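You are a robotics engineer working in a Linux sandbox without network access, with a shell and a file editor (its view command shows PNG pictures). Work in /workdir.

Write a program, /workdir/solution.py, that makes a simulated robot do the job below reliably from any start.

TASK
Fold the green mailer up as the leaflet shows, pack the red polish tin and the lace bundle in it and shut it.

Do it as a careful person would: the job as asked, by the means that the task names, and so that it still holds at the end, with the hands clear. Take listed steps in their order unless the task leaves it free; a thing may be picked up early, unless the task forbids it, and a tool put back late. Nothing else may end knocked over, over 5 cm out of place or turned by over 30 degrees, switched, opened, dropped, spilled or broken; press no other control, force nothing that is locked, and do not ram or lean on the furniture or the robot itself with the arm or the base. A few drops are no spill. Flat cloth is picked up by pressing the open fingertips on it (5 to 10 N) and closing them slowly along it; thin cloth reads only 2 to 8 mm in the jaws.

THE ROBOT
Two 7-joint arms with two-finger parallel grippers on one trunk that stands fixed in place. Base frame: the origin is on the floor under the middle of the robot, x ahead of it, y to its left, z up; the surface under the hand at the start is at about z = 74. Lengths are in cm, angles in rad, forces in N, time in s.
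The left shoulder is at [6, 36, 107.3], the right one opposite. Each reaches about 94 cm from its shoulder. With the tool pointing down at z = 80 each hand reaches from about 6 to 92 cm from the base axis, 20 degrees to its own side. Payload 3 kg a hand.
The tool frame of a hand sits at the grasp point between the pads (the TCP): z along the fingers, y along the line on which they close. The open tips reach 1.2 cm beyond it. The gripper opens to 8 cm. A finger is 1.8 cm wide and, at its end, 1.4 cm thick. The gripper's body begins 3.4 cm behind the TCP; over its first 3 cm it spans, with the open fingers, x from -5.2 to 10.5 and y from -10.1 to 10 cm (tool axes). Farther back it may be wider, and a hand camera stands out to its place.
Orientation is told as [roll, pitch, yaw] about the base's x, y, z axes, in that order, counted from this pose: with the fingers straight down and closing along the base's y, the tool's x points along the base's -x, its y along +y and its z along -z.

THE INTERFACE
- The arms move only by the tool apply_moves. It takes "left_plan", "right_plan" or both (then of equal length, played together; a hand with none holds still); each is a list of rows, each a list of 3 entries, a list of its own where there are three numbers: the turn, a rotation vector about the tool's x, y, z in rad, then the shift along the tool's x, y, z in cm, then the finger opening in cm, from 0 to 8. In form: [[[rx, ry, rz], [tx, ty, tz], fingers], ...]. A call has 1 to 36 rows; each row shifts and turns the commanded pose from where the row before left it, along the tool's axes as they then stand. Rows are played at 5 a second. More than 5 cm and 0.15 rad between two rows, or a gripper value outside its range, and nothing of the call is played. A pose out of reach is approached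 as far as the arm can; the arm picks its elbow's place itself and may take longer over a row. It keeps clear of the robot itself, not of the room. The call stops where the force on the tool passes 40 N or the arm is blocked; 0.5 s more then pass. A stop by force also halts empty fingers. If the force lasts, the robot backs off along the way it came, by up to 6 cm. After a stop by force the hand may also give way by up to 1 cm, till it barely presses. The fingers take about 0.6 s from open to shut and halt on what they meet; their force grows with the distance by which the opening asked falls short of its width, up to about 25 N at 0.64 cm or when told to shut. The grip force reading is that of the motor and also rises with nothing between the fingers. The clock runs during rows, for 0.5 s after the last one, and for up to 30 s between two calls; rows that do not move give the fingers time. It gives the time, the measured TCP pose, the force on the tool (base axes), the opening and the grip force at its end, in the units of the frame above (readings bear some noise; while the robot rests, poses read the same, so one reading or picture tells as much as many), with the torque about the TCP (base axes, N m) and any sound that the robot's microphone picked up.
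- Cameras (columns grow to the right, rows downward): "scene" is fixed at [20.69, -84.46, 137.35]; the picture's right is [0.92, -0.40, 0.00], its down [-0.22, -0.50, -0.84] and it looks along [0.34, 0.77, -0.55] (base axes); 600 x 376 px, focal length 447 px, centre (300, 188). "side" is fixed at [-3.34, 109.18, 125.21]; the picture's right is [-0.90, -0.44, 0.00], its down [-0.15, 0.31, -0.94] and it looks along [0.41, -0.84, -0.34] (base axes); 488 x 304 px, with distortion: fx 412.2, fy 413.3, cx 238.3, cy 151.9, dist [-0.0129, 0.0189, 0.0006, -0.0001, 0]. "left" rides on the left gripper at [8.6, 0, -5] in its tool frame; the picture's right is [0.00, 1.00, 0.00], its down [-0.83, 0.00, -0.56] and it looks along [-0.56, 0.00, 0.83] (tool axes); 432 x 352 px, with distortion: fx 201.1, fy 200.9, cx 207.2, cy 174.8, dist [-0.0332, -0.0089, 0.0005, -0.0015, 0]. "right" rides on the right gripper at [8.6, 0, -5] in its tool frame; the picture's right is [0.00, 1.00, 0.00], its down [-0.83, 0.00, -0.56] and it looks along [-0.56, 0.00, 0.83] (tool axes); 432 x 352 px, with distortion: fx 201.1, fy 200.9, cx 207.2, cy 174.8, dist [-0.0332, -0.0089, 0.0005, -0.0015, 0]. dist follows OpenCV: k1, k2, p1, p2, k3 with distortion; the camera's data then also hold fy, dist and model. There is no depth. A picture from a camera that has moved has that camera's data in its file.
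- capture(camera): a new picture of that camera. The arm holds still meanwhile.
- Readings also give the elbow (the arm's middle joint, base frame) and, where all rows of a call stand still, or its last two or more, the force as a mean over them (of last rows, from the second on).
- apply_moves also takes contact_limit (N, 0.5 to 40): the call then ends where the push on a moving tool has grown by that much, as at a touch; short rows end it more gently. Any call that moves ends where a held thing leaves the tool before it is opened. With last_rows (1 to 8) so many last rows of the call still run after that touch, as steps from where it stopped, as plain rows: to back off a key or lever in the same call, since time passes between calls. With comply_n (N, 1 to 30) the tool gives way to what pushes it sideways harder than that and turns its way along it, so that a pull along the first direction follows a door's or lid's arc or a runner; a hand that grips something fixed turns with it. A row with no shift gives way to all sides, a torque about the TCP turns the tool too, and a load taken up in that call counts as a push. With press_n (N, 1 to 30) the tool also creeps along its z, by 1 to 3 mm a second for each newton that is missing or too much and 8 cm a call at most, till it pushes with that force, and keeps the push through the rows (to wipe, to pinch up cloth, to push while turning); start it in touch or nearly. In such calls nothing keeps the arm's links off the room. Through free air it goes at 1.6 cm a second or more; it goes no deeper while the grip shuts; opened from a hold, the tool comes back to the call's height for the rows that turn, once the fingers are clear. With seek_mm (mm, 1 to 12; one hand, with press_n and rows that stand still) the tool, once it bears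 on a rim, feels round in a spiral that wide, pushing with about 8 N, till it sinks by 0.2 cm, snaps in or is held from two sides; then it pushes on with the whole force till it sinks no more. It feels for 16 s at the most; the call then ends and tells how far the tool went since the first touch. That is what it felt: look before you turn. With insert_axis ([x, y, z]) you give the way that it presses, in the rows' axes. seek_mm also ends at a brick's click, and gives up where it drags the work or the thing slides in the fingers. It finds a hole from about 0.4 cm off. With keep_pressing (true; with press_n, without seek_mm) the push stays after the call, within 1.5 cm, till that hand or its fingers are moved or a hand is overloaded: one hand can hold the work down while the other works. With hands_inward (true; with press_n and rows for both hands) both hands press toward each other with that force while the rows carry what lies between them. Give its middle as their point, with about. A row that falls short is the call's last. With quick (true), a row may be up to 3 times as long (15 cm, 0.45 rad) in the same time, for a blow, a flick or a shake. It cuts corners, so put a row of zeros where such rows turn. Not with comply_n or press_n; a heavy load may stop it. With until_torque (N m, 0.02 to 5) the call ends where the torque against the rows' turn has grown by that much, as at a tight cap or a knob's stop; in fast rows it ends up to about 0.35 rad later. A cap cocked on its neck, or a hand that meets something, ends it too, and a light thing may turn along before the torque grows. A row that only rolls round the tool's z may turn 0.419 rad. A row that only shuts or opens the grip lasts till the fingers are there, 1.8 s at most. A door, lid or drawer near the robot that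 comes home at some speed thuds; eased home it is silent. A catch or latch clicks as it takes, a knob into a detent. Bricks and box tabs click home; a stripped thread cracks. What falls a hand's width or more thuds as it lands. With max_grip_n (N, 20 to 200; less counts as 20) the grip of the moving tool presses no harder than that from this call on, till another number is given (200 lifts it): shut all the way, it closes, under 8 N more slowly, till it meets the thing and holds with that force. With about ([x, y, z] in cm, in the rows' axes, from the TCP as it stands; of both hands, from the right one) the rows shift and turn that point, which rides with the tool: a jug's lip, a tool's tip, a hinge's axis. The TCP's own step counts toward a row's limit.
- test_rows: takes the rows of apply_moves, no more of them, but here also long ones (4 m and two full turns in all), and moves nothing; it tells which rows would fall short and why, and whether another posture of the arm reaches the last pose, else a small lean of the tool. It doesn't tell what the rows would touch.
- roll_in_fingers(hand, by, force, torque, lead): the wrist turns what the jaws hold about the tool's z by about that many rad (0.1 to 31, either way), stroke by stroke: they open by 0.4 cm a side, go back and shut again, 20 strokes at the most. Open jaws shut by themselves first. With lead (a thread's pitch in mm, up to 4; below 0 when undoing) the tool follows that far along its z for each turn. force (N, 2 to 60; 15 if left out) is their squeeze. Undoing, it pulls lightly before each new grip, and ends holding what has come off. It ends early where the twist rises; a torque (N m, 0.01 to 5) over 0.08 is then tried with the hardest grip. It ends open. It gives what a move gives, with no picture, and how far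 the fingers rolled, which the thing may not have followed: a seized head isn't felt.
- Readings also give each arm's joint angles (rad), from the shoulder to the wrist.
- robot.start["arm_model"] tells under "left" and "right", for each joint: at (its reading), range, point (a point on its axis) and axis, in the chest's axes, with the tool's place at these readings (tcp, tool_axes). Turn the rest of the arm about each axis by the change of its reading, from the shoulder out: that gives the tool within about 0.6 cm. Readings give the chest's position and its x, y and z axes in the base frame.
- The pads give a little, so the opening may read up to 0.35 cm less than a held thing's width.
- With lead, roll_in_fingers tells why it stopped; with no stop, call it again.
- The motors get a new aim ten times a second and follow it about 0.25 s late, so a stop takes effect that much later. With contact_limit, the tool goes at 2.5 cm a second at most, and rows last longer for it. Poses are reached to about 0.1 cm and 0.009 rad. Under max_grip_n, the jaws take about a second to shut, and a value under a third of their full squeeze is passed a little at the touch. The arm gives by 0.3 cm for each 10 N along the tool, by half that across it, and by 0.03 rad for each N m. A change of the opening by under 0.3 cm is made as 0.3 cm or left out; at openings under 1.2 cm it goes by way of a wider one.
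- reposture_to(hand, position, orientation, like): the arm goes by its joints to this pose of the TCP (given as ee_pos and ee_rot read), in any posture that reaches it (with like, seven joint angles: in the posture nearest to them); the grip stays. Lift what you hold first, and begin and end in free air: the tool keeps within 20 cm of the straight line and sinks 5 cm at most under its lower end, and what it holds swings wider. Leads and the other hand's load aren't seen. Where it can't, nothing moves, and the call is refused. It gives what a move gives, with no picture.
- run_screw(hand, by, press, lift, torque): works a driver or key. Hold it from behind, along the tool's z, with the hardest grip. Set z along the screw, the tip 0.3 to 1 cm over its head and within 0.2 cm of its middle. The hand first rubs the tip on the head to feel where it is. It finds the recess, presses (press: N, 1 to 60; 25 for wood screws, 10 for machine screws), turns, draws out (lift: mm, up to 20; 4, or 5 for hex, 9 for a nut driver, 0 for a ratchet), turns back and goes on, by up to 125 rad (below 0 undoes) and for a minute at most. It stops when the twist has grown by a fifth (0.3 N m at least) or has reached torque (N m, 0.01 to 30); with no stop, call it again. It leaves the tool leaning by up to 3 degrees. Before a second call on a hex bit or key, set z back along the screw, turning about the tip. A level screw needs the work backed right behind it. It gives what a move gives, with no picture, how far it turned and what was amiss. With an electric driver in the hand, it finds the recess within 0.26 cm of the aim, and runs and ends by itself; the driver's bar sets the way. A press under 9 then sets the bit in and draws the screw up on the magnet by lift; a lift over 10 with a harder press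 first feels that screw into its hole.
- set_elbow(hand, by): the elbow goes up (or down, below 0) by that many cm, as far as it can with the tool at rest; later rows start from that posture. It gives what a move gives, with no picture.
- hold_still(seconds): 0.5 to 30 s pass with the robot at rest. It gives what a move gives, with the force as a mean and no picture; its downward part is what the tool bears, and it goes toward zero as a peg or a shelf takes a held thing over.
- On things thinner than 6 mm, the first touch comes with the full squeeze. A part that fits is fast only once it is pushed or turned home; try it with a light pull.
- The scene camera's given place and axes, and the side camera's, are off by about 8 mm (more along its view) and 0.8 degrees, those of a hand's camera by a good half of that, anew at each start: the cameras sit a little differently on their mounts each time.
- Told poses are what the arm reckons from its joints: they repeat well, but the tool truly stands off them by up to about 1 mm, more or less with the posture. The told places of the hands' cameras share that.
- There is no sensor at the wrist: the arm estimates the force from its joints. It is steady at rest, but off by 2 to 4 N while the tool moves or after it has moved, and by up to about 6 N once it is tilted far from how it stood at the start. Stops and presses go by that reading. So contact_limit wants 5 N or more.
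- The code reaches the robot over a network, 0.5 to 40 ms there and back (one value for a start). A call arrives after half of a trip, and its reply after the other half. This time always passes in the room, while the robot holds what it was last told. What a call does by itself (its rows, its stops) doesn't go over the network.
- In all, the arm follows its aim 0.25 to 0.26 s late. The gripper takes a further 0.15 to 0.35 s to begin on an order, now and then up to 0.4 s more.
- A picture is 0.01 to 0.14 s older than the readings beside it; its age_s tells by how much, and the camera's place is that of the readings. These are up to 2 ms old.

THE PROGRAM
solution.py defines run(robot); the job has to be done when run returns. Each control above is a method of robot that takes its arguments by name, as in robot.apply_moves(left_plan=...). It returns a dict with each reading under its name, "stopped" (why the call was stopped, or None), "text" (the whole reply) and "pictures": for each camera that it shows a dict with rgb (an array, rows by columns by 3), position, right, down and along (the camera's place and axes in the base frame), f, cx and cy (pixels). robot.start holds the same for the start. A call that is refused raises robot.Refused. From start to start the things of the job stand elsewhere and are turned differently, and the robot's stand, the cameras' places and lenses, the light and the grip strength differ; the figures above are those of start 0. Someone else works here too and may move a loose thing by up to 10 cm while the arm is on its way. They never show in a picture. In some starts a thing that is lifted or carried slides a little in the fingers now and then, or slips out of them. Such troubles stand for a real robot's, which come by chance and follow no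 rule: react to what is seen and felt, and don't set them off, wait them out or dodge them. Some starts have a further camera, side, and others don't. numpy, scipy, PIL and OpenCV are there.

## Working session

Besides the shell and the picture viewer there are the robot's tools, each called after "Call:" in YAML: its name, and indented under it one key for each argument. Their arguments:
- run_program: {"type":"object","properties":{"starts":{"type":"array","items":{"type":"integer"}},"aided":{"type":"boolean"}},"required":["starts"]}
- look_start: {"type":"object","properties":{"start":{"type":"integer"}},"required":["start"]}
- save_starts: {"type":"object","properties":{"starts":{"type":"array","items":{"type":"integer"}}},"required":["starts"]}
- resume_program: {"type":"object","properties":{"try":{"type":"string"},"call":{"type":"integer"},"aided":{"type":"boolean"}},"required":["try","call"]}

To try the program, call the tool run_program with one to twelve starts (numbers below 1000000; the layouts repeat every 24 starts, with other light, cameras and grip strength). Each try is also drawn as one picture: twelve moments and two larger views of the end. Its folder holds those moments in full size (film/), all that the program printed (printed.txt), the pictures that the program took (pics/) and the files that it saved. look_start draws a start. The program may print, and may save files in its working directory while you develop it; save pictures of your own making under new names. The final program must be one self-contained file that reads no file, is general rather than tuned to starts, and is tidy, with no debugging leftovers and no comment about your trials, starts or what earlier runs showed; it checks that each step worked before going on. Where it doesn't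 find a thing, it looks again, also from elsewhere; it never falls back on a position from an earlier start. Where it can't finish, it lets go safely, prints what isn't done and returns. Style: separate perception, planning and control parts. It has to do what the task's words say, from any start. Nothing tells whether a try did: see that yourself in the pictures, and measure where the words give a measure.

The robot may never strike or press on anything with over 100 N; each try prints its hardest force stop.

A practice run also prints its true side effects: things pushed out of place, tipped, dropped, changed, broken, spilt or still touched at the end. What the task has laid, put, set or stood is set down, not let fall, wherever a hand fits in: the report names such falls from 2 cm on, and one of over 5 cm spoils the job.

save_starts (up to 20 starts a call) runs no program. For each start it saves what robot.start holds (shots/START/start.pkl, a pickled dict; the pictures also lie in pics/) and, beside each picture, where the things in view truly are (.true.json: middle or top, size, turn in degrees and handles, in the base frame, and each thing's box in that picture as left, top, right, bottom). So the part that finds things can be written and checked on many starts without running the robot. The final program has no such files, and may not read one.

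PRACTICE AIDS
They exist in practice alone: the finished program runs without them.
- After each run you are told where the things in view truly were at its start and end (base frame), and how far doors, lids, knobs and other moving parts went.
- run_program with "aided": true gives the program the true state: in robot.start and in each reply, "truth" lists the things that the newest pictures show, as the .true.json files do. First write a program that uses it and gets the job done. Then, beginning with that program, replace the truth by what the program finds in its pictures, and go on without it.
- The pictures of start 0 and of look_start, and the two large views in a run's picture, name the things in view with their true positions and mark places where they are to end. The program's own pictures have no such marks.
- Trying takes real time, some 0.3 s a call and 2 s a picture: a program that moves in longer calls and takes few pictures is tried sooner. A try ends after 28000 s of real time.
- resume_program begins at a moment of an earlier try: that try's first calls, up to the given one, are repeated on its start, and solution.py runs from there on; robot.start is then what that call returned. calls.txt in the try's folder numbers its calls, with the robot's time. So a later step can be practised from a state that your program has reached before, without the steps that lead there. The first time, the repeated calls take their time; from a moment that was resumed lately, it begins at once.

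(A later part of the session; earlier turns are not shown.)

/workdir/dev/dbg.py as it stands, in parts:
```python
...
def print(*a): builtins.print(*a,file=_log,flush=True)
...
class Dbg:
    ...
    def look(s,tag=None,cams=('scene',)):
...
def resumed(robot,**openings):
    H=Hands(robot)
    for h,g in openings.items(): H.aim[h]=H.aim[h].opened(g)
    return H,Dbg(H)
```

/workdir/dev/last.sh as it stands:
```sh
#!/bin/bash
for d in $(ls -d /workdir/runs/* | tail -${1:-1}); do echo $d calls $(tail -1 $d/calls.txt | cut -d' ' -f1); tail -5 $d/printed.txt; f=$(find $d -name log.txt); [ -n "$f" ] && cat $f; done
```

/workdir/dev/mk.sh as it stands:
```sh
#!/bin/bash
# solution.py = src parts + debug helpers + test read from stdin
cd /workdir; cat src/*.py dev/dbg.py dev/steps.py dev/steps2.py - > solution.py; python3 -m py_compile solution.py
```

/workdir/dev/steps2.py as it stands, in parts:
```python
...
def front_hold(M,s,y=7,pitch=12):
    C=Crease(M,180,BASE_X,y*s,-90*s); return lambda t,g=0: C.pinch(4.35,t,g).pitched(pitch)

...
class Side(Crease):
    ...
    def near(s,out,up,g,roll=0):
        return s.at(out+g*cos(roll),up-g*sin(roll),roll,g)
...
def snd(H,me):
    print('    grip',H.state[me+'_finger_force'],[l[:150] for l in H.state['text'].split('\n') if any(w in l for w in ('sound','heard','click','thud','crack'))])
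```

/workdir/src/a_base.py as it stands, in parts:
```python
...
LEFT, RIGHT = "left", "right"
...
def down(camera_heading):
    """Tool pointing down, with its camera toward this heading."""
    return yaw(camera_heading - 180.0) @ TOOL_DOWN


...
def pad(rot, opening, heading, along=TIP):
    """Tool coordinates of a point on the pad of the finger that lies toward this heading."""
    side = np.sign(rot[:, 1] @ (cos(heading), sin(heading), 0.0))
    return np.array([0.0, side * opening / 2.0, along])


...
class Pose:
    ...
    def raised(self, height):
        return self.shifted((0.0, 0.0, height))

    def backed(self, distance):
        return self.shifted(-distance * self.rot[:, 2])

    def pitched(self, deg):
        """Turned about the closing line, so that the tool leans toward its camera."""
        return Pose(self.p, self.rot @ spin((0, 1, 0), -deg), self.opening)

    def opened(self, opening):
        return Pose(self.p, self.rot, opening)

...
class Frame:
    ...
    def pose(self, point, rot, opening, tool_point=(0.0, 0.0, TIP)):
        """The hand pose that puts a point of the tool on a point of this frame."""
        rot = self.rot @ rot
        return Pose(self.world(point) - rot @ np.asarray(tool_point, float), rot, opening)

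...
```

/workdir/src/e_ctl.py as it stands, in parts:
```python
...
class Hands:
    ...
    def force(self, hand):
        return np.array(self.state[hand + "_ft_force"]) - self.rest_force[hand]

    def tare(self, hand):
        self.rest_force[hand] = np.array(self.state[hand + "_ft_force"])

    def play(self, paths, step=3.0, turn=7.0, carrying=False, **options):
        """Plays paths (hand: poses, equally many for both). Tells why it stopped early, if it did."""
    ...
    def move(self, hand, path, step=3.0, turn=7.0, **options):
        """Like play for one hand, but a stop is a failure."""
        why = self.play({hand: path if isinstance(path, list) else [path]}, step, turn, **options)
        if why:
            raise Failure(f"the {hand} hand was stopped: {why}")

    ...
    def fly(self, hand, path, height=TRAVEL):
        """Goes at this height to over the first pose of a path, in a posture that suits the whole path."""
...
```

```bash
cd /workdir; cat dev/dbg.py; cat dev/steps.py | head -60; tail -30 solution.py; dev/last.sh 2 | cut -c1-260; ls runs/054_start13 runs/054_start13/pics
```

```text
# ---- dev only
import builtins, traceback
np.set_printoptions(precision=2, suppress=True, linewidth=170)
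_log=open('log.txt','w')
def print(*a): builtins.print(*a,file=_log,flush=True)
_P={'front wall':(None,(-5.65,0),(0,1),(-8.77,0)),'back wall':(None,(5.65,0),(0,-1),(8.8,0)),
 'lid':('back wall',(11.95,0),(0,-1),(17.45,0)),'tuck flap':('lid',(22.92,0),(0,-1),(25.72,0))}
for _n,_s in (('left',1),('right',-1)):
    _P.update({_n+' front ear':('front wall',(-8.87,9.49*_s),(_s,0),(-8.66,12*_s)),_n+' back ear':('back wall',(8.87,9.49*_s),(_s,0),(8.66,12*_s)),
      _n+' outer wall':(None,(0,9.83*_s),(_s,0),(0,12.98*_s)),_n+' wall top':(_n+' outer wall',(0,16.12*_s),(_s,0),(0,16.48*_s)),
      _n+' inner wall':(_n+' wall top',(0,16.8*_s),(_s,0),(0,19.915*_s)),_n+' lid wing':('lid',(17.26,8.72*_s),(_s,0),(17.48,11.03*_s))})
def _ab(k): return ''.join(w[0] for w in k.split()) if ' ' in k else k
class Dbg:
    """truth helper"""
    def __init__(s,H): s.H=H; s.T={}; s.a={}; s.M=None
    def look(s,tag=None,cams=('scene',)):
        fresh={}
        for c in cams:
            try: rep=s.H.robot.capture(camera=c)
            except s.H.robot.Refused: continue
            for t in rep.get('truth') or []: fresh[t['name'].replace('green mailer ','')]=t
        s.T.update(fresh); a={_ab(k):t['now'] for k,t in fresh.items() if 'now' in t}; s.a.update(a)
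        m=fresh.get('green mailer')
        if m:
            th=[]
            for k,t in fresh.items():
                if k in('front wall','back wall','lid','tuck flap'): th.append(np.degrees(np.arctan2(t['axis'][1],t['axis'][0]))-(90 if k=='front wall' else -90))
            s.M=Frame((*m['centre'][:2],74.),m['yaw']+90)
            A=[(0,0)];B=[m['centre'][:2]]
            for k in('front wall','back wall','left outer wall','right outer wall'):
                if k in fresh: A.append(_P[k][1]); B.append(fresh[k]['pivot'][:2])
            if len(A)>2 and m['tilt']<2:
                A=np.array(A);B=np.array(B); x=A-A.mean(0); c=B-B.mean(0)
                th=np.degrees(np.arctan2((x[:,0]*c[:,1]-x[:,1]*c[:,0]).sum(),(x*c).sum())); th=s.M.heading+np.clip(wrap(th-s.M.heading),-.5,.5)
                s.M=Frame((*(B.mean(0)-yaw(th)[:2,:2]@A.mean(0)),74.),th)
        if tag is not None:
            print(tag,'|',' '.join('%s=%.0f'%(k,v) for k,v in sorted(a.items()) if abs(v)>1.6),'|',('%.1f %.1f z%.1f yaw%.0f tilt%d'%(*m['centre'],m['yaw']+90,m['tilt'])) if m else '?','|',
              *['%s%s/%.2f'%(h[0].upper(),(s.M.rot.T@s.H.force(h)).round().astype(int),s.H.opening(h)) for h in OTHER],'t%.0f'%s.H.state['time_s'])
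            builtins.print(repr(dict(tag=str(tag),a=s.a,o=s.M.origin.tolist(),yaw=s.M.heading,**{h:(s.H.measured(h).p.tolist(),s.H.measured(h).rot.tolist(),s.H.opening(h)) for h in OTHER})),file=open('states.txt','a'))
        return s.M
def guarded(f):
    def run(robot):
        try: f(robot)
        except Exception: print(traceback.format_exc()[-700:])
    return run
def resumed(robot,**openings):
    H=Hands(robot)
    for h,g in openings.items(): H.aim[h]=H.aim[h].opened(g)
    return H,Dbg(H)

def make_handle(H,D,s,G,cam=180,x=1):
    M=D.look('start'); me,ot=HAND_ON[s],HAND_ON[-s]
    hold=base_hold(M,x,-3*s,-90*s,15,5.6)
    H.fly(ot,[hold],100); H.move(ot,hold.raised(.7)); H.tare(ot); H.move(ot,hold,.2); H.press(ot,14)
    C=Crease(M,90*s,ROLL,-s*x,cam); grip=C.pinch(4.6,55)
    H.fly(me,[C.at(6.8,1,3),grip,M.carried(grip,G)],100); H.move(me,C.at(6.8,1,3)); H.tare(me); H.move(me,C.at(6.8,-.05,2.6),.25)
    H.move(me,C.at(5.65,-.05,2.6),.2); H.move(me,[C.at(5.6,.6,2.6),C.at(5.45,1.5,2.6)],.4)
    m=H.measured(me); y=s*M.local(m.p+m.rot@pad(m.rot,8,M.heading+90*s))[1]
    H.move(me,[C.at(6.5,1.5,2.6),C.at(6.5,-.05,2.6)],.5); M2=D.look('down'); print('pad',y,'edge',s*M.local(M2.world((x,s*22.8,0)))[1])
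    C.box=M=M2; H.press(ot,20); H.move(me,C.at(5.82,-.05,2.6),.2); D.look('pushed')
    H.move(me,[C.at(5.82-h*h/22,h,2.6+h*3) for h in (.5,1,1.5,2,2.5,3)],.5); D.look('up3')
    H.move(me,[C.at(4.6,3.8,20),C.at(3.8,4.5,28),C.pad(5.7,55,35)],.6); D.look('up')
    H.move(me,C.closing(4.6,55),1); M=D.look('gripped'); grip=H.aim[me]
    H.rise(ot,100)
    H.move(me,[M.carried(grip.raised(.4),M.toward(G,f)) for f in (0,.25,.5,.75,1)],1.5,4); H.move(me,H.aim[me].raised(-.4)); return D.look('dragged')

def front_wall(H,D,s):
    M=D.look(); me,ot=HAND_ON[-s],HAND_ON[s]; grip=H.aim[ot]
    C=Crease(M,180,BASE_X,5.5*s,-90*s); under=lambda g: C.at(4.25,1.6,40,g); out=C.at(7.8,1.6,40)
    H.fly(me,[out,under(8)]+[C.pinch(4.35,t) for t in (55,90,122)],95); H.move(me,out); H.tare(me)
    H.move(ot,tilted(M,grip,180,11.9,8).raised(7),1); D.look('tilted'); print(M.local(D.T['front wall']['centre']))
    H.move(me,under(8),1); low=tilted(M,grip,180,11.9,6).raised(4.2); H.move(ot,low,.7); D.look('propped'); print(M.local(D.T['front wall']['centre']))
    H.move(me,[under(g) for g in (7,6,5,4,3,2.4,1.8,1.8,1.8)]); D.look('caught'); print(M.local(D.T['front wall']['centre']))
    low=low.opened(6); H.move(ot,[low]*3+[low.backed(5),low.backed(5).shifted(M.rot@(0,8*s,8))],2); D.look('freed'); print(M.local(D.T['front wall']['centre']))
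    p=C.pinch(4.35,57).raised(.4); H.move(me,p.opened(1.8),.7); H.move(me,[p]*4); D.look('pinched'); print(M.local(D.T['front wall']['pivot']))
    H.move(me,[C.pinch(4.35,t) for t in (60,68,76,84,90)]); M2=D.look(90);  print(M.local(D.T['front wall']['pivot']))
    H.move(me,[C.pinch(4.2,t) for t in (98,106,114,122)]); D.look(122);  print(M.local(D.T['front wall']['pivot']))
    H.move(me,[C.pinch(4.35,t) for t in (114,106,98,90,82,74,68)]); p=C.pinch(4.35,68,4); H.move(me,[p,p,p,p.backed(5)]); return D.look('front done')

def held(H,me,ot,n,path,step,turn=7):
    for p in path:
        for _ in range(3):
            why=H.play({me:p},step,turn)
            if not why: break
            print('   STOP',why[:90]); H.press(ot,n); p=p[-1:]

def back_wall(H,D):
    M=D.look(); me,ot=LEFT,RIGHT
    rot=lean(0,4)@down(180); hold=M.pose((-.5,-5.3,.3-lowest_tip(rot,5.6)),rot,5.6)
    H.fly(ot,[hold],90); H.move(ot,hold.raised(.7)); H.tare(ot); H.move(ot,hold,.2); H.press(ot,14)
    C=Crease(M,0,BASE_X,-5,90); L=FLAP_TIP-BASE_X
    stroke=lambda:[C.pad(L-.1,t,22,8,-.3) for t in range(7,68,6)]+[C.pad(L-1.5,t,max(0,90-t)) for t in range(73,140,6)]
    H.fly(me,[C.at(L+.8,1,3)]+stroke(),95); H.move(me,C.at(L+.8,1,3)); H.tare(me); H.move(me,C.at(L+.8,-.05,2.6),.25)
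    H.move(me,C.at(L-.35,-.05,2.6),.2); H.move(me,[C.at(L-.4,.6,2.6),C.at(L-.45,1.6,2.6)],.4,3); D.look('lift'); H.press(ot,17)
    held(H,me,ot,17,[[C.pad(L-.4,t,2.6) for t in range(6,46,3)]],1.25); D.look(45)
    H.move(me,[C.pad(L-.3,39,2.6),C.pad(L+1,31,2.6),C.pad(L+2,7,22,8,-.3)],2); M=C.box=D.look('dropped'); st=stroke()
    hold2=base_hold(M,0,-15,-90,18,7)
    H.fly(ot,[hold2],87); H.move(ot,hold2.raised(.7)); H.tare(ot); H.move(ot,hold2,.2); H.press(ot,15)
    for i in range(0,len(st),4): held(H,me,ot,15,[st[i:i+4]],1.5); D.look(7+6*i+18)
    H.move(me,[C.pad(L-1.5,t,max(0,90-t)) for t in range(133,66,-6)]); H.move(me,H.aim[me].backed(5)); D.look('back released'); H.move(ot,H.aim[ot].backed(8)); return D.look('back done')

def ear_path(M,e,s):
    rot=lean(90*s,56)@down(-90*s); gs=(8,8,8,6,4,3) if e>0 else (2,)*6
    pts=((9.5,15.8,6.8),(9.5,13.3,3.4),(4.6,13.2,3.3),(3,12.2,3.3),(1.9,10.6,3.5),(1.5,8.4,3.6))
    P=[M.pose((e*x,s*y,z),rot,g,pad(rot,1,90-90*e)*(1,g,1)) for (x,y,z),g in zip(pts,gs)]
    return P

def hold_base(H,M,ot,x,y,n=14,g=6,h=TRAVEL):
    hold=base_hold(M,x,y,180,0 if x<-1 else -4,g)
    H.move(ot,tilted(M,grip,90*s,-pivot,tilt),1,3); D.look('tilted')
    H.move(me,R[1],1); H.move(ot,grip,1,3); D.look('propped')
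    H.move(me,R[2:6],1); D.look('hooked')
    H.move(me,R[6:11],1); D.look('upright',cams)
    H.move(me,R[11:],.7); D.look('bent',cams)
    H.move(me,T[:7],.7); D.look('closed',cams)
    H.move(me,T[7:10],.5); D.look('level',cams)
    H.move(me,T[10:],.7); D.look('astride',cams)
    for p in K: H.move(me,[p]*2,.3); snd(H,me); D.look('roll',cams)
    return C

def snd(H,me):
    print('    grip',H.state[me+'_finger_force'],[l[:150] for l in H.state['text'].split('\n') if any(w in l for w in ('sound','heard','click','thud','crack'))])
@guarded
def run(robot):
    H,D=resumed(robot,left=0,right=0); M=D.look('s',('scene','left')); C=Side(M,1,-2.5); me=LEFT; ot=RIGHT; cams=('scene',me,ot)
    N=lambda z,g=1.3: C.near(-.35-g/2,z,g).pitched(8)
    H.move(me,[H.aim[me].opened(1.5)]*5); H.move(me,[N(2.9,1.5),N(2.9,1.5)],.4); H.move(me,[N(2.9).opened(0)]*5); D.look('moved',cams); H.tare(me)
    F=front_hold(M,1); H.move(ot,[F(90,4)]*4+[F(90,4).backed(6)]); D.look('front free',cams)
    rot=down(-90); L=lambda x,z: M.pose((x,-4,z),rot,8,pad(rot,8,0))
    H.fly(ot,[L(12,21)],100); H.move(ot,L(12,21)); H.tare(ot)
    for x in (8,6,5,4,3,2): H.move(ot,L(x,21),.7); snd(H,ot); D.look(x,cams[:1])
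    H.move(ot,[L(9,21),L(9,25)]); D.look('lid free',cams)
    H.fly(ot,[F(90,5)],100); H.move(ot,[F(90,5).backed(5),F(88,5)],2); H.move(ot,[F(90,1.5)]*3+[F(90)]*4); D.look('front held',cams); snd(H,ot)
    H.move(me,[N(2.9)]*5); 
    for z in (2.5,2.3,2.1,1.9,1.7,1.5,1.3,1.1):
        why=H.play({me:[N(z)]},.1); snd(H,me); D.look(z,cams[:2])
        if why or H.force(me)[2]>28: print(why); break
    H.move(me,[H.aim[me].opened(0)]*5); snd(H,me); D.look('clamp',cams)
    H.move(me,[H.aim[me].raised(1)]+[H.aim[me].raised(1).opened(3)]*5); snd(H,me); D.look('open',cams)
/workdir/runs/053_start13 calls 267
s | bw=80 fw=90 lbe=90 lfe=90 liw=122 low=90 lwt=56 rbe=-16 row=2 rwt=6 | 46.7 10.2 z74.2 yaw0 tilt0 | L[0 5 1]/0.94 R[-1 -3  0]/0.29 t256
[-0.97  9.46  3.72]
loose | bw=80 fw=90 lbe=90 lfe=90 liw=118 low=90 lwt=53 rbe=-16 row=2 rwt=6 | 46.7 10.3 z74.2 yaw0 tilt0 | L[0 1 0]/1.58 R[0 2 1]/0.29 t257
up | bw=80 fw=90 lbe=90 lfe=90 liw=118 low=90 lwt=53 rbe=-16 row=2 rwt=6 | 46.7 10.3 z74.2 yaw0 tilt0 | L[0 0 0]/1.58 R[1 2 1]/0.29 t258
    grip 0.4 []
2.4 | bw=81 fw=90 lbe=90 lfe=90 liw=117 low=90 lwt=54 rbe=-16 row=2 rwt=6 | 46.7 10.2 z74.2 yaw0 tilt0 | L[0 1 2]/1.55 R[0 0 1]/0.29 t259
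    grip 0.6 []
2.2 | bw=81 fw=90 lbe=90 lfe=90 liw=116 low=90 lwt=55 rbe=-16 row=2 rwt=6 | 46.7 10.2 z74.1 yaw0 tilt0 | L[-1  2  6]/1.55 R[1 0 0]/0.29 t260
    grip 0.0 []
2 | bw=81 fw=90 lbe=90 lfe=90 liw=114 low=90 lwt=58 rbe=-16 row=2 rwt=6 | 46.7 10.2 z74.2 yaw0 tilt0 | L[-3  1 12]/1.55 R[1 1 0]/0.29 t261
    grip 18.0 []
1.8 | bw=82 fw=90 lbe=90 lfe=90 liw=114 low=90 lwt=66 rbe=-16 row=2 rwt=6 | 46.8 10.1 z74.2 yaw0 tilt0 | L[-2  8 16]/0.94 R[ 0 -2  0]/0.29 t263
    grip 1.0 []
1.6 | bw=82 fw=90 lbe=91 lfe=90 liw=109 low=90 lwt=66 rbe=-16 row=2 rwt=6 | 46.8 10.1 z74.1 yaw0 tilt0 | L[ 0  6 20]/1.48 R[ 0 -2  0]/0.29 t264
    grip 0.0 []
1.4 | bw=82 fw=90 lbe=91 lfe=90 liw=106 low=90 lwt=69 rbe=-16 row=2 rwt=6 | 46.8 10.1 z74.1 yaw0 tilt0 | L[-1  4 23]/1.48 R[ 0 -3  0]/0.29 t264
    grip 0.0 []
1.2 | bw=82 fw=90 lbe=90 lfe=90 liw=106 low=90 lwt=69 rbe=-16 row=2 rwt=6 | 46.8 10.1 z74.1 yaw0 tilt0 | L[-2  5 30]/1.48 R[ 0 -3 -1]/0.29 t265
    grip 0.1 []
1 | bw=82 fw=90 lbe=90 lfe=90 liw=105 low=90 lwt=70 rbe=-16 row=2 rwt=6 | 46.8 10.1 z74.1 yaw0 tilt0 | L[-3  7 36]/1.48 R[ 0 -3 -1]/0.29 t266
None
    grip 20.7 []
clamp | bw=82 fw=90 lbe=90 lfe=90 liw=107 low=90 lwt=69 rbe=-16 row=2 rwt=6 | 46.8 10.1 z74.1 yaw0 tilt0 | L[-4  7 34]/1.19 R[ 0 -4  0]/0.29 t268
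time_s: 268.2
left_ee_pos: [45.76, 19.46, 77.4]
left_ee_rot: [-0.01, -0.009, 0.0]
left_ft_force: [-3.4, 7.7, 33.3]
left_mean force: [-2.67, 8.01, 34.86]
left_wrist_torque: [-0.5, -0.56, 0.23]
left_opening: 1.19
left_finger_force: 20.7
left_joint angles: [-0.988, 1.004, 1.161, 2.463, -1.478, 0.878, 1.323]
left_elbow: [28.0, 55.5, 121.49]
right_ee_pos: [41.08, 2.99, 78.58]
right_ee_rot: [-0.002, -0.21, 1.574]
right_ft_force: [0.2, -3.8, 0.0]
right_mean force: [0.5, -3.05, -0.83]
right_wrist_torque: [-0.21, 0.03, -0.1]
right_opening: 0.29
right_finger_force: 21.5
right_joint angles: [-0.567, 1.382, 1.262, 2.246, -1.637, 1.004, 0.093]
right_elbow: [36.8, -46.29, 110.69]
left joints allow a turn about the tool's z of: [4.887, -0.698]
chest position: [-0.06, -0.03, 107.3]
chest axes: [[1.0, 0.0, 0.0006], [0.0, 1.0, 0.0002], [-0.0006, -0.0002, 1.0]]
/workdir/runs/054_start13 calls 296
s | bw=80 fw=90 lbe=90 lfe=90 liw=122 low=90 lwt=56 rbe=-16 row=2 rwt=6 | 46.7 10.2 z74.2 yaw0 tilt0 | L[0 5 1]/0.94 R[-1 -3  0]/0.29 t256
moved | bw=81 fw=90 lbe=90 lfe=90 liw=121 low=90 lwt=59 rbe=-16 row=2 rwt=6 | 46.7 10.2 z74.2 yaw0 tilt0 | L[1 4 0]/0.90 R[ 0 -3  0]/0.29 t262
front free | bw=81 fw=90 lbe=90 lfe=90 liw=120 low=90 lwt=59 row=2 rwt=6 | 46.7 10.1 z74.2 yaw0 tilt0 | L[ 0 -3  0]/0.90 R[ 1  0 -1]/4.00 t264
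    grip 0.1 []
8 | bw=81 fw=90 lbe=90 lfe=90 lid=4 liw=120 low=90 lwt=59 rbe=-16 | 46.6 10.1 z74.2 yaw0 tilt0 | L[ 0 -2  0]/0.90 R[-1 -2  1]/7.99 t269
    grip 0.1 []
6 | bw=81 fw=90 lbe=90 lfe=90 lid=10 liw=120 low=90 lwt=60 rbe=-16 | 46.6 10.1 z74.2 yaw0 tilt0 | L[-1 -2  0]/0.90 R[ 2 -1 -1]/7.99 t270
    grip 0.2 []
5 | bw=81 fw=90 lbe=90 lfe=90 lid=14 liw=120 low=90 lwt=60 rbe=-16 | 46.6 10.1 z74.2 yaw0 tilt1 | L[-1 -2  0]/0.90 R[2 0 0]/7.99 t271
    grip 1.0 []
4 | bw=82 fw=90 lbe=90 lfe=90 lid=16 liw=119 low=90 lwt=60 rbe=-16 | 46.6 10.1 z74.3 yaw0 tilt1 | L[-1 -1  0]/0.90 R[1 0 0]/7.99 t272
    grip 0.2 []
3 | bw=82 fw=90 lbe=90 lfe=90 lid=19 liw=119 low=90 lwt=60 rbe=-16 | 46.6 10.1 z74.3 yaw0 tilt2 | L[-1 -2  0]/0.90 R[2 1 0]/7.99 t273
    grip 0.3 []
2 | bw=82 fw=90 lbe=90 lfe=90 lid=23 liw=119 low=90 lwt=61 rbe=-16 | 46.6 10.1 z74.4 yaw0 tilt2 | L[-1 -2  1]/0.90 R[1 0 1]/7.99 t274
lid free | bw=82 fw=90 lbe=90 lfe=90 lid=7 liw=119 low=90 lwt=61 row=2 | 46.7 10.1 z74.3 yaw0 tilt1 | L[-1 -3 -1]/0.90 R[0 0 0]/7.99 t276
front held | bw=82 fw=90 lbe=90 lfe=90 liw=119 low=90 lwt=61 rbe=-16 row=2 rwt=6 | 46.7 10.1 z74.2 yaw1 tilt1 | L[ 1 -2 -3]/0.90 R[-1  0  0]/0.29 t282
    grip 21.0 []
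    grip 0.7 []
2.5 | bw=82 fw=89 lbe=90 lfe=90 liw=115 low=90 lwt=62 rbe=-16 row=2 rwt=6 | 46.7 10.1 z74.1 yaw0 tilt0 | L[-1 -4  1]/1.33 R[-1  2  1]/0.29 t285
    grip 0.3 []
2.3 | bw=82 fw=89 lbe=90 lfe=90 liw=112 low=90 lwt=64 rbe=-16 row=2 rwt=6 | 46.7 10.1 z74.1 yaw0 tilt0 | L[-1 -2  8]/1.33 R[0 2 0]/0.29 t286
    grip 0.6 []
2.1 | bw=82 fw=89 lbe=90 lfe=90 liw=110 low=90 lwt=66 rbe=-16 row=2 rwt=6 | 46.7 10.1 z74.1 yaw0 tilt0 | L[-1 -2 10]/1.33 R[0 1 0]/0.29 t286
    grip 0.3 []
1.9 | bw=82 fw=89 lbe=90 lfe=90 liw=108 low=90 lwt=69 rbe=-16 row=2 rwt=6 | 46.7 10.1 z74.1 yaw0 tilt0 | L[-3 -2 17]/1.33 R[0 1 0]/0.29 t287
    grip 0.3 []
1.7 | bw=82 fw=89 lbe=90 lfe=90 liw=108 low=90 lwt=69 rbe=-16 row=2 rwt=6 | 46.7 10.1 z74.1 yaw0 tilt0 | L[-3  0 23]/1.30 R[0 2 0]/0.29 t288
    grip 0.1 []
1.5 | bw=82 fw=89 lbe=90 lfe=90 liw=107 low=90 lwt=70 rbe=-16 row=2 rwt=6 | 46.7 10.1 z74.1 yaw0 tilt0 | L[-3  1 29]/1.30 R[1 2 0]/0.29 t289
None
    grip 20.6 []
clamp | bw=82 fw=89 lbe=90 lfe=90 liw=108 low=90 lwt=69 rbe=-16 row=2 rwt=6 | 46.7 10.1 z74.1 yaw0 tilt0 | L[-3  0 31]/1.08 R[-1  1  0]/0.29 t291
    grip 0.2 []
open | bw=82 fw=90 lbe=89 lfe=90 liw=100 low=89 lwt=66 rbe=-16 row=2 rwt=6 | 46.7 10.1 z74.2 yaw0 tilt0 | L[-2 -3  2]/2.99 R[-1  0  1]/0.29 t293
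runs/054_start13:
calls.txt
film
film.png
log.txt
pics
printed.txt
solution.py
states.txt

runs/054_start13/pics:
269_left.json
269_left.png
270_scene.json
270_scene.png
271_left.json
271_left.png
275_scene.json
275_scene.png
276_left.json
276_left.png
277_right.json
277_right.png
279_scene.json
279_scene.png
280_left.json
280_left.png
281_right.json
281_right.png
286_scene.json
286_scene.png
288_scene.json
288_scene.png
290_scene.json
290_scene.png
292_scene.json
292_scene.png
294_scene.json
294_scene.png
296_scene.json
296_scene.png
298_scene.json
298_scene.png
299_left.json
299_left.png
300_right.json
300_right.png
304_scene.json
304_scene.png
305_left.json
305_left.png
306_right.json
306_right.png
309_scene.json
309_scene.png
310_left.json
310_left.png
312_scene.json
312_scene.png
313_left.json
313_left.png
315_scene.json
315_scene.png
316_left.json
316_left.png
318_scene.json
318_scene.png
319_left.json
319_left.png
321_scene.json
321_scene.png
322_left.json
322_left.png
324_scene.json
324_scene.png
325_left.json
325_left.png
327_scene.json
327_scene.png
328_left.json
328_left.png
329_right.json
329_right.png
331_scene.json
331_scene.png
332_left.json
332_left.png
333_right.json
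333_right.png
```

```bash
cd /workdir; cat dev/sd.py dev/mont.py; cat tmp/t.py; cat dev/geo.py
```

```text
exec(open('/workdir/dev/off.py').read())
sys.path.insert(0,'/workdir/dev'); import geo
from functools import lru_cache
from scipy.spatial import ConvexHull
import itertools
O=Frame((0,0,0),0)
@lru_cache(None)
def hulls(g): return {n:np.unique(ConvexHull(V).equations.round(4),axis=0) for n,V in geo.hand(np.zeros(3),np.eye(3),g).items()}
@lru_cache(None)
def hpts(g):
    out=[]
    for n,V in geo.hand(np.zeros(3),np.eye(3),g).items():
        for a,b in itertools.combinations(V,2):
            if n in('l6','l7') and np.linalg.norm((a-b)[:2])>3: continue
            out+=[a+(b-a)*t for t in np.linspace(0,1,int(np.linalg.norm(a-b)/1.5)+2)]
    return np.unique(np.array(out).round(1),axis=0)
def hand_pts(p): return hpts(round(p.opening*2)/2)@p.rot.T+p.p
@lru_cache(None)
def ppts(n):
    V=np.array(geo.P[n][3],float); out=[]
    for a,b in zip(V,np.roll(V,1,0)): out+=[a+(b-a)*t for t in np.linspace(0,1,int(np.linalg.norm(a-b)/.5)+2)]
    g=np.array([(x,y) for x in np.arange(V[:,0].min(),V[:,0].max(),1) for y in np.arange(V[:,1].min(),V[:,1].max(),1)])
    E=ConvexHull(V).equations; g=g[(g@E[:,:2].T+E[:,2]).max(1)<0]
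    P=np.vstack([out,g]); return np.c_[P,np.full(len(P),.15)]
def card(a,skip=()): return {n:geo.put(n,ppts(n),a) for n in geo.P if n not in skip}
def gaps(p,S,parts=None):
    """{(part,name):gap}"""
    out={}; names=list(S); P=(np.vstack([S[n] for n in names])-p.p)@p.rot; cut=np.cumsum([0]+[len(S[n]) for n in names])[:-1]
    for h,E in hulls(round(p.opening*2)/2).items():
        if parts and h not in parts: continue
        d=np.minimum.reduceat((P@E[:,:3].T+E[:,3]).max(1),cut)
        for n,v in zip(names,d): out[h,n]=v-.15
    for h,V in geo.hand(p.p,p.rot,p.opening).items():
        if not parts or h in parts: out[h,'table']=V[:,2].min()
    return out
def say(G,lim=1.): return ' '.join('%s/%s:%.1f'%(*k,v) for k,v in sorted(G.items(),key=lambda x:x[1]) if v<lim)
def scene(a,*poses):
    S=geo.mailer(a)
    for t,p in zip('LR',poses): S.update(geo.hand(p.p,p.rot,p.opening,t))
    return S
import sys,glob,cv2,numpy as np
# usage: mont.py run pattern... -> tmp/a.png ; patterns are pic names (prefix)
d=sorted(glob.glob('/workdir/runs/%s*'%sys.argv[1]))[-1]; fs=[f for p in sys.argv[2:] for f in sorted(glob.glob(d+'/pics/'+p+'*.png')+glob.glob(d+'/film/'+p+'*.png'))]
ims=[]
for f in fs:
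    im=cv2.imread(f); im=cv2.resize(im,(int(im.shape[1]*300/im.shape[0]),300)); im=(255*(im/255.)**.75).astype(np.uint8); cv2.putText(im,f.split('/')[-1][:-4],(3,14),0,.5,(0,255,255)); ims.append(im)
rows=[];cur=[]
for im in ims:
    if sum(i.shape[1] for i in cur)+im.shape[1]>1480: rows.append(cur);cur=[]
    cur.append(im)
rows.append(cur); rows=[np.hstack(r) for r in rows]; W=max(r.shape[1] for r in rows)
cv2.imwrite('/workdir/tmp/a.png',np.vstack([np.pad(r,((0,0),(0,W-r.shape[1]),(0,0))) for r in rows]))
exec(open('/workdir/dev/sd.py').read()); exec(open('/workdir/dev/steps.py').read()); exec(open('/workdir/dev/steps2.py').read())
s=1; A=front_hold(O,s)(90); a=dict(fw=90,bw=90,lid=2,lbe=53,rbe=-15,liw=8,lwt=6)
def chk(p,a,skip=()): return say(gaps(p,dict(card(a,skip),H=hand_pts(A))),1.2)
for e,k,an in ((-1,'lfe',(0,0,20,50,85,100,138,152)),(1,'lbe',(53,53,100,138,152))):
  P,Q=sweep_path(O,s,e)
  for p,t in zip(P+Q,an+(138,100,87,87)): print(e,round(t),chk(p,dict(a,**{k:t})))
  a['lfe']=87
import numpy as np, cv2
from scipy.spatial import ConvexHull
from scipy.spatial.transform import Rotation as Rot
R0=np.diag([-1.,1.,-1.])
def Rv(v,d): return Rot.from_rotvec(np.radians(d)*np.array(v,float)).as_matrix()
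Rx=lambda d:Rv((1,0,0),d); Ry=lambda d:Rv((0,1,0),d); Rz=lambda d:Rv((0,0,1),d)
rect=lambda a,b,c,d:[(a,c),(b,c),(b,d),(a,d)]
P={'base':(None,(0,0),(0,1),rect(-5.65,5.65,-9.83,9.83)),'fw':(None,(-5.65,0),(0,1),rect(-11.9,-5.65,-9.49,9.49)),'bw':(None,(5.65,0),(0,-1),rect(5.65,11.95,-9.49,9.49)),
 'lid':('bw',(11.95,0),(0,-1),rect(11.95,22.92,-8.72,8.72)),'tf':('lid',(22.92,0),(0,-1),[(22.92,-8.4),(27.5,-8.4),(28.5,-7),(28.5,7),(27.5,8.4),(22.92,8.4)])}
EAR=[(0,.3),(4.6,.3),(5,.7),(5,4.7),(2.6,6),(0,6.05)]
for n,s in (('l',1),('r',-1)):
    P[n+'fe']=('fw',(0,9.49*s),(s,0),[(-5.65-h,s*(9.49+a)) for a,h in EAR]); P[n+'be']=('bw',(0,9.49*s),(s,0),[(5.65+h,s*(9.49+a)) for a,h in EAR])
    P[n+'ow']=(None,(0,9.83*s),(s,0),rect(-5.55,5.55,9.83*s,16.12*s)); P[n+'wt']=(n+'ow',(0,16.12*s),(s,0),rect(-5.2,5.2,16.12*s,16.8*s))
    P[n+'iw']=(n+'wt',(0,16.8*s),(s,0),[(-5.2,16.8*s),(5.2,16.8*s),(5,22.8*s),(-5,22.8*s)])
    P[n+'lw']=('lid',(0,8.72*s),(s,0),[(x,y*s) for x,y in [(12.3,8.72),(12.7,10.2),(13.6,11.6),(15.2,13),(17.2,14.05),(20.6,14.05),(22.3,8.72)]])
def put(n,V,a):
    V=np.array(V,float)
    while n and n!='base':
        par,pv,ax,_=P[n]; pv=np.array([*pv,.15]); V=pv+(V-pv)@Rv((*ax,0),a.get(n,0)).T; n=par
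    return V
def mailer(a): return {n:put(n,[(x,y,z) for x,y in P[n][3] for z in (0,.3)],a) for n in P}
def box(x,y,z): return [(a,b,c) for a in x for b in y for c in z]
def hand(p,R,g,tag=''):
    S={}
    for n,s in (('f+',1),('f-',-1)):
        S[n]=[(x,s*(g/2+y),z) for x in (-.88,.88) for y,z in ((0,1.2),(1.4,1.2),(2.6,-2.2),(2.6,-3.4),(0,-3.4))]
    S['body']=box((-2.2,2.2),(-10.2,10.2),(-3.4,))+box((-3.2,3.2),(-10.2,10.2),(-7,-10.5))
    S['blk']=box((-5.2,0),(-1.6,1.6),(-4.3,-7.8)); S['cam']=box((8.1,10.5),(-1.3,1.3),(-3.8,-6.6)); S['brk']=box((2,9),(-1,1),(-6.5,-7.5))
    S['l7']=[(4.6*np.cos(t),4.6*np.sin(t),z) for t in np.arange(12)*np.pi/6 for z in (-10.5,-17)]
    S['l6']=[(5.5*np.cos(t),5.5*np.sin(t),z) for t in np.arange(12)*np.pi/6 for z in (-17,-28)]
    return {tag+n:np.array(V,float)@R.T+p for n,V in S.items()}
def dist(A,B):
    """separating-axis gap (negative: overlap)"""
    ha,hb=ConvexHull(A,qhull_options='QJ'),ConvexHull(B,qhull_options='QJ')
    def dirs(h,V):
        e=np.vstack([V[h.simplices[:,i]]-V[h.simplices[:,i-1]] for i in range(3)]); e/=np.linalg.norm(e,axis=1)[:,None]+1e-9
        e*=np.sign(e@[.61,.53,.59])[:,None]; return np.unique(e.round(2),axis=0)
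    c=np.cross(dirs(ha,A)[:,None],dirs(hb,B)[None]).reshape(-1,3); N=np.vstack([ha.equations[:,:3],hb.equations[:,:3],c]); l=np.linalg.norm(N,axis=1); N=N[l>.05]/l[l>.05,None]
    a,b=A@N.T,B@N.T; return np.maximum(a.min(0)-b.max(0),b.min(0)-a.max(0)).max()
def near(H,S,lim=1.,table=True):
    out=[]
    for h,A in H.items():
        if table and A[:,2].min()<lim: out.append((h,'table',round(A[:,2].min(),1)))
        for n,B in S.items():
            if max((A.min(0)-B.max(0)).max(),(B.min(0)-A.max(0)).max())<lim:
                d=dist(A,B)
                if d<lim: out.append((h,n,round(d,1)))
    return ' '.join('%s/%s:%.1f'%o for o in out)
def render(S,az,el,c=(0,0,8),w=50,n=360):
    d=-np.array([np.cos(np.radians(el))*np.cos(np.radians(az)),np.cos(np.radians(el))*np.sin(np.radians(az)),np.sin(np.radians(el))])
    r=np.array([-np.sin(np.radians(az)),np.cos(np.radians(az)),0]); u=np.cross(-d,r); m=int(n*.8)
    X,Y=np.meshgrid((np.arange(n)-n/2)*w/n,-(np.arange(m)-m/2)*w/n); O=np.array(c)+X[...,None]*r+Y[...,None]*u
    Z=np.full((m,n),1e9); I=np.full((m,n,3),235.); ID=np.zeros((m,n),int)
    for k,(name,V) in enumerate(S.items()):
        E=np.unique(ConvexHull(V).equations.round(4),axis=0); q=E[:,:3]@d; q=np.where(abs(q)<1e-6,1e-6,q); T=-(O@E[:,:3].T+E[:,3])/q
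        t0=np.where(q<0,T,-1e9); f=t0.argmax(-1); t0=t0.max(-1); t1=np.where(q>0,T,1e9).min(-1); hit=(t0<t1)&(t0<Z)
        col=(70,170,90) if name in P else (90,120,230) if name[0]=='L' else (230,110,90)
        sh=.55+.45*np.abs(E[:,:3]@(.5*u+.3*r-.8*d)); Z[hit]=t0[hit]; I[hit]=sh[f[hit]][:,None]*col; ID[hit]=k*99+f[hit]+1
    I[1:][ID[1:]!=ID[:-1]]*=.6; I[:,1:][ID[:,1:]!=ID[:,:-1]]*=.6
    return I.astype(np.uint8)
def show(scenes,views=((180,0),(90,0),(180,90),(215,30)),f='tmp/a.png',**k):
    cv2.imwrite(f,np.vstack([np.hstack([render(S,*v,**k) for v in views]) for S in scenes])[...,::-1])
def at(p,R,g,off=(0,0,1.2)): return (np.array(p,float)-R@np.array(off,float),R,g)
```

```bash
cd /workdir; python3 dev/mont.py 054 270 271 276 277 280 281 298 299 300 331 332 333; cp tmp/a.png tmp/b.png
```

```text
(no output)
```

View /workdir/tmp/b.png

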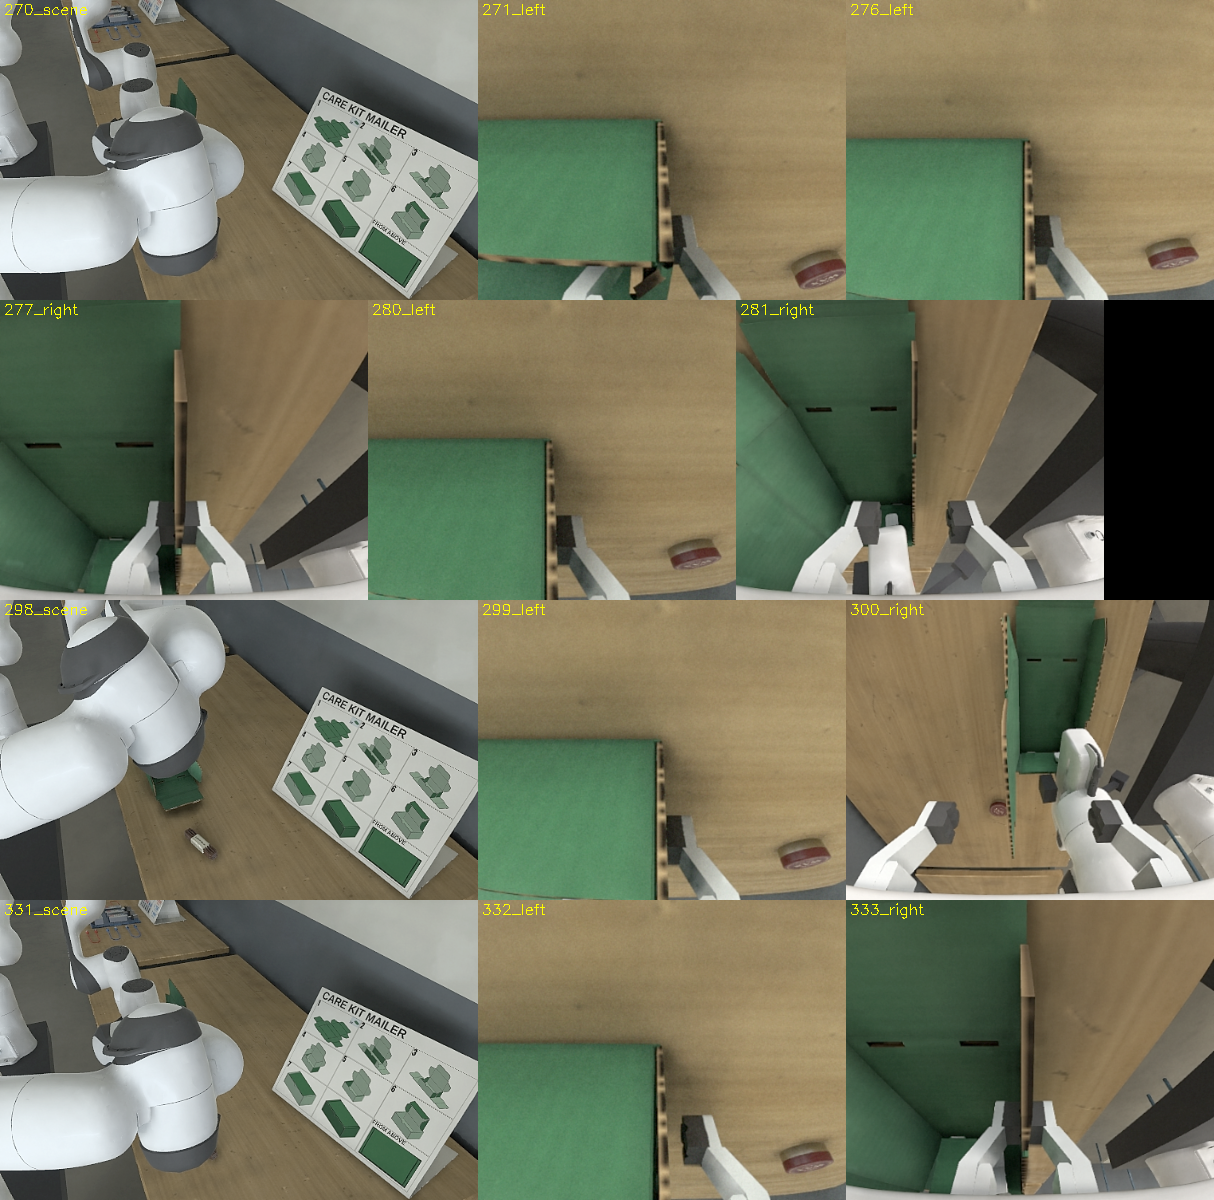

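```bash
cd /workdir
dev/mk.sh <<'E'
@guarded
def run(robot):
    H,D=resumed(robot,left=0,right=0); M=D.look('s',('scene','left')); C=Side(M,1,-2.5); me=LEFT; ot=RIGHT; cams=('scene',me,ot)
    N=lambda z,g=1.4: C.near(-.35-g/2,z,g).pitched(8)
    H.move(me,[H.aim[me].opened(1.6)]*5); H.move(me,[N(2.9,1.6),N(2.9,1.6)],.4); D.look('moved',cams); H.tare(me)
    F=front_hold(M,1); H.move(ot,[F(90,4)]*4+[F(90,4).backed(6)]); D.look('front free',cams)
    rot=down(-90); L=lambda x,z: M.pose((x,-4,z),rot,8,pad(rot,8,0))
    H.fly(ot,[L(12,21)],100); H.move(ot,L(12,21)); H.tare(ot)
    for x in (8,6,5,4,3): H.move(ot,L(x,21),.7); D.look(x,cams[:1])
    H.move(ot,[L(9,21),L(9,25)]); D.look('lid free',cams)
    H.fly(ot,[F(90,5)],100); H.move(ot,[F(84,5).backed(5),F(84,5)],2); H.move(ot,[F(84,1.5)]*3+[F(84)]*4+[F(88),F(91)]); D.look('front held',cams); snd(H,ot)
    H.move(me,[N(2.9)]*5); 
    for z in (2.5,2.3,2.1,1.9,1.7,1.5,1.3,1.1):
        why=H.play({me:[N(z)]},.1); snd(H,me); D.look(z,cams[:2])
        if why or H.force(me)[2]>28: print(why); break
    H.move(me,[H.aim[me].opened(0)]*5); snd(H,me); D.look('clamp',cams)
    H.move(me,[H.aim[me].raised(1)]+[H.aim[me].raised(1).opened(3)]*5); snd(H,me); D.look('open',cams)
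E
```

```text
(no output)
```

Call:
resume_program:
  try: "052_start13"
  call: 232
  aided: true

```text
start 13: the program ran to its end; ended at 291 s after 64 calls; force stops 0; side effects: wm box front is still touched; wm box left roll is still touched; picture: runs/055_start13/film.png
truly, at the start (base frame, cm): green mailer middle [51.3, 9.3, 74.1], turned -83.0 degrees; red polish tin middle [58.0, 37.8, 75.0], turned -47.0 degrees; green mailer inside top [51.7, 9.4, 74.3], turned -83.0 degrees; lace bundle middle [46.5, -24.9, 74.8], turned -71.0 degrees; green mailer right back ear middle [61.3, -1.5, 74.1], turned to 0.0 degrees (shut 90.0, open 0.0); green mailer right inner wall middle [53.7, -10.4, 74.1], turned to 0.0 degrees (shut 90.0, open 0.0); green mailer right wall top middle [53.3, -7.0, 74.1], turned to 0.0 degrees (shut 90.0, open 0.0); green mailer right lid wing middle [70.0, 0.5, 74.1], turned to 0.0 degrees (shut 90.0, open 0.0); green mailer right outer wall middle [52.8, -3.6, 74.1], turned to -0.0 degrees (shut 90.0, open 0.0); green mailer left inner wall middle [48.8, 29.1, 74.1], turned to 0.0 degrees (shut 90.0, open 0.0); green mailer left wall top middle [49.2, 25.7, 74.1], turned to 0.0 degrees (shut 90.0, open 0.0); green mailer left back ear middle [58.4, 22.3, 74.1], turned to 0.0 degrees (shut 90.0, open 0.0); green mailer left outer wall middle [49.7, 22.2, 74.1], turned to -0.0 degrees (shut 90.0, open 0.0); leaflet middle [84.8, -32.5, 87.3], turned -77.0 degrees; green mailer left lid wing middle [67.3, 22.4, 74.1], turned to 0.0 degrees (shut 90.0, open 0.0); green mailer right front ear middle [44.1, -3.6, 74.1], turned to -0.0 degrees (shut 90.0, open 0.0)
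truly, at the end (base frame, cm): green mailer middle [46.8, 10.2, 74.2], turned -90.0 degrees; red polish tin middle [58.0, 37.8, 75.0], turned -47.0 degrees; green mailer inside top [47.2, 10.2, 74.3], turned -90.0 degrees; lace bundle middle [46.5, -24.9, 74.8], turned -71.0 degrees; green mailer left front ear middle [43.6, 19.7, 77.1], turned to 90.0 degrees (shut 90.0, open 0.0); green mailer left inner wall middle [46.7, 19.2, 77.6], turned to 107.3 degrees (shut 90.0, open 0.0); green mailer left outer wall middle [46.7, 20.0, 77.3], turned to 90.4 degrees (shut 90.0, open 0.0); green mailer left wall top middle [46.7, 19.7, 80.6], turned to 68.8 degrees (shut 90.0, open 0.0); green mailer right front ear middle [41.2, -1.8, 77.2], turned to -0.6 degrees (shut 90.0, open 0.0); green mailer left back ear middle [49.9, 19.7, 77.2], turned to 90.0 degrees (shut 90.0, open 0.0); green mailer front wall middle [41.1, 10.2, 77.3], turned to 90.5 degrees (shut 90.0, open 0.0); green mailer right outer wall middle [46.8, -2.8, 74.3], turned to 2.1 degrees (shut 90.0, open 0.0); green mailer right wall top middle [46.8, -6.2, 74.4], turned to 5.7 degrees (shut 90.0, open 0.0); green mailer left lid wing middle [52.5, 21.3, 86.0], turned to -1.0 degrees (shut 90.0, open 0.0); green mailer back wall middle [52.4, 10.3, 77.3], turned to 89.2 degrees (shut 90.0, open 0.0); green mailer right back ear middle [53.2, -1.6, 77.2], turned to -15.6 degrees (shut 90.0, open 0.0)
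truly, parts that move: green mailer right back ear turns from 90 (shut) to 0 (open) degrees: 0 at the start, -15.6 to 0 on the way, -15.6 at the end; green mailer right inner wall turns from 90 (shut) to 0 (open) degrees: 0 at the start, 0 to 0 on the way, 0 at the end; green mailer right wall top turns from 90 (shut) to 0 (open) degrees: 0 at the start, 0 to 5.7 on the way, 5.7 at the end; green mailer right lid wing turns from 90 (shut) to 0 (open) degrees: 0 at the start, 0 to 0.5 on the way, 0.5 at the end; green mailer right outer wall turns from 90 (shut) to 0 (open) degrees: -0 at the start, -0 to 2.4 on the way, 2.1 at the end; green mailer left inner wall turns from 90 (shut) to 0 (open) degrees: 0 at the start, 0 to 122.5 on the way, 107.3 at the end; green mailer left wall top turns from 90 (shut) to 0 (open) degrees: 0 at the start, 0 to 73.1 on the way, 68.8 at the end; green mailer left back ear turns from 90 (shut) to 0 (open) degrees: 0 at the start, 0 to 90.1 on the way, 90 at the end
```

```bash
cd /workdir; dev/last.sh | cut -c1-200
```

```text
/workdir/runs/055_start13 calls 296
s | bw=80 fw=90 lbe=90 lfe=90 liw=122 low=90 lwt=56 rbe=-16 row=2 rwt=6 | 46.7 10.2 z74.2 yaw0 tilt0 | L[0 5 1]/0.94 R[-1 -3  0]/0.29 t256
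moved | bw=81 fw=90 lbe=90 lfe=90 liw=117 low=90 lwt=53 rbe=-16 row=2 rwt=6 | 46.7 10.3 z74.2 yaw1 tilt0 | L[1 1 1]/1.66 R[-1  2  0]/0.29 t259
front free | bw=81 fw=81 lbe=90 lfe=90 liw=116 low=90 lwt=53 row=2 rwt=6 | 46.7 10.4 z74.2 yaw1 tilt0 | L[-1  2  0]/1.66 R[ 2  0 -2]/4.00 t261
8 | bw=82 fw=81 lbe=90 lfe=90 lid=3 liw=115 low=90 lwt=54 rbe=-16 | 46.5 10.3 z74.2 yaw0 tilt0 | L[-1  2 -1]/1.66 R[ 1  0 -1]/7.99 t266
6 | bw=87 fw=81 lbe=90 lfe=90 lid=2 liw=115 low=90 lwt=54 rbe=-16 | 46.5 10.3 z74.2 yaw0 tilt0 | L[-1  2 -1]/1.66 R[1 0 0]/7.99 t267
5 | bw=90 fw=81 lbe=90 lfe=90 lid=2 liw=115 low=90 lwt=54 rbe=-16 | 46.5 10.3 z74.2 yaw0 tilt0 | L[-1  2 -1]/1.66 R[-1  1 -1]/7.99 t268
4 | bw=91 fw=81 lbe=90 lfe=90 lid=3 liw=115 low=90 lwt=54 rbe=-16 | 46.4 10.3 z74.2 yaw-1 tilt1 | L[-1  2  0]/1.66 R[ 0 -2  0]/7.99 t269
3 | bw=91 fw=81 lbe=90 lfe=90 lid=5 liw=115 low=90 lwt=54 rbe=-16 | 46.4 10.2 z74.3 yaw-2 tilt2 | L[0 1 0]/1.66 R[ 1 -1  0]/7.99 t270
lid free | bw=90 fw=81 lbe=90 lfe=90 liw=115 low=90 lwt=54 row=2 | 46.4 10.3 z74.2 yaw-1 tilt0 | L[ 1  1 -1]/1.66 R[ 2  1 -1]/7.99 t271
front held | bw=89 fw=90 lfe=90 liw=113 low=90 lwt=56 rbe=-16 row=2 rwt=6 | 46.7 10.4 z74.2 yaw0 tilt0 | L[ 1  1 -2]/1.66 R[0 1 0]/0.29 t279
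    grip 21.0 []
    grip 1.7 []
2.5 | bw=89 fw=91 lfe=90 liw=112 low=90 lwt=61 rbe=-16 row=2 rwt=6 | 46.7 10.3 z74.2 yaw0 tilt0 | L[0 2 1]/1.40 R[-1  0  0]/0.29 t282
    grip 2.8 []
2.3 | bw=89 fw=90 lfe=90 liw=107 low=90 lwt=66 rbe=-16 row=2 rwt=6 | 46.7 10.3 z74.2 yaw0 tilt0 | L[1 3 6]/1.48 R[0 0 0]/0.29 t283
    grip 3.3 []
2.1 | bw=89 fw=90 lfe=90 liw=104 low=90 lwt=69 rbe=-16 row=2 rwt=6 | 46.7 10.3 z74.2 yaw0 tilt0 | L[ 0  3 10]/1.51 R[0 0 0]/0.29 t284
    grip 4.0 []
1.9 | bw=89 fw=90 lfe=90 liw=99 low=90 lwt=73 rbe=-16 row=2 rwt=6 | 46.7 10.3 z74.2 yaw0 tilt0 | L[ 0  4 16]/1.55 R[0 0 0]/0.29 t285
    grip 4.4 []
1.7 | bw=89 fw=90 lfe=90 liw=99 low=90 lwt=73 rbe=-16 row=2 rwt=6 | 46.7 10.3 z74.2 yaw0 tilt0 | L[-3  5 20]/1.55 R[0 0 0]/0.29 t286
    grip 4.3 []
1.5 | bw=89 fw=90 lfe=90 liw=99 low=90 lwt=73 rbe=-16 row=2 rwt=6 | 46.7 10.3 z74.2 yaw0 tilt0 | L[-3  7 26]/1.55 R[ 0 -1  0]/0.29 t286
    grip 4.4 []
1.3 | bw=89 fw=90 lfe=90 liw=99 low=90 lwt=73 rbe=-16 row=2 rwt=6 | 46.7 10.3 z74.2 yaw0 tilt0 | L[-4  8 32]/1.55 R[ 0 -1  0]/0.29 t287
None
    grip 20.4 []
clamp | bw=89 fw=90 lfe=90 liw=100 low=90 lwt=73 rbe=-16 row=2 rwt=6 | 46.7 10.3 z74.2 yaw0 tilt0 | L[-3  9 35]/1.48 R[-1 -1  0]/0.29 t289
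    grip 0.1 []
open | bw=89 fw=90 lbe=90 lfe=90 liw=107 low=90 lwt=69 rbe=-16 row=2 rwt=6 | 46.8 10.2 z74.2 yaw0 tilt0 | L[0 4 5]/2.99 R[-1 -3  0]/0.29 t291
```

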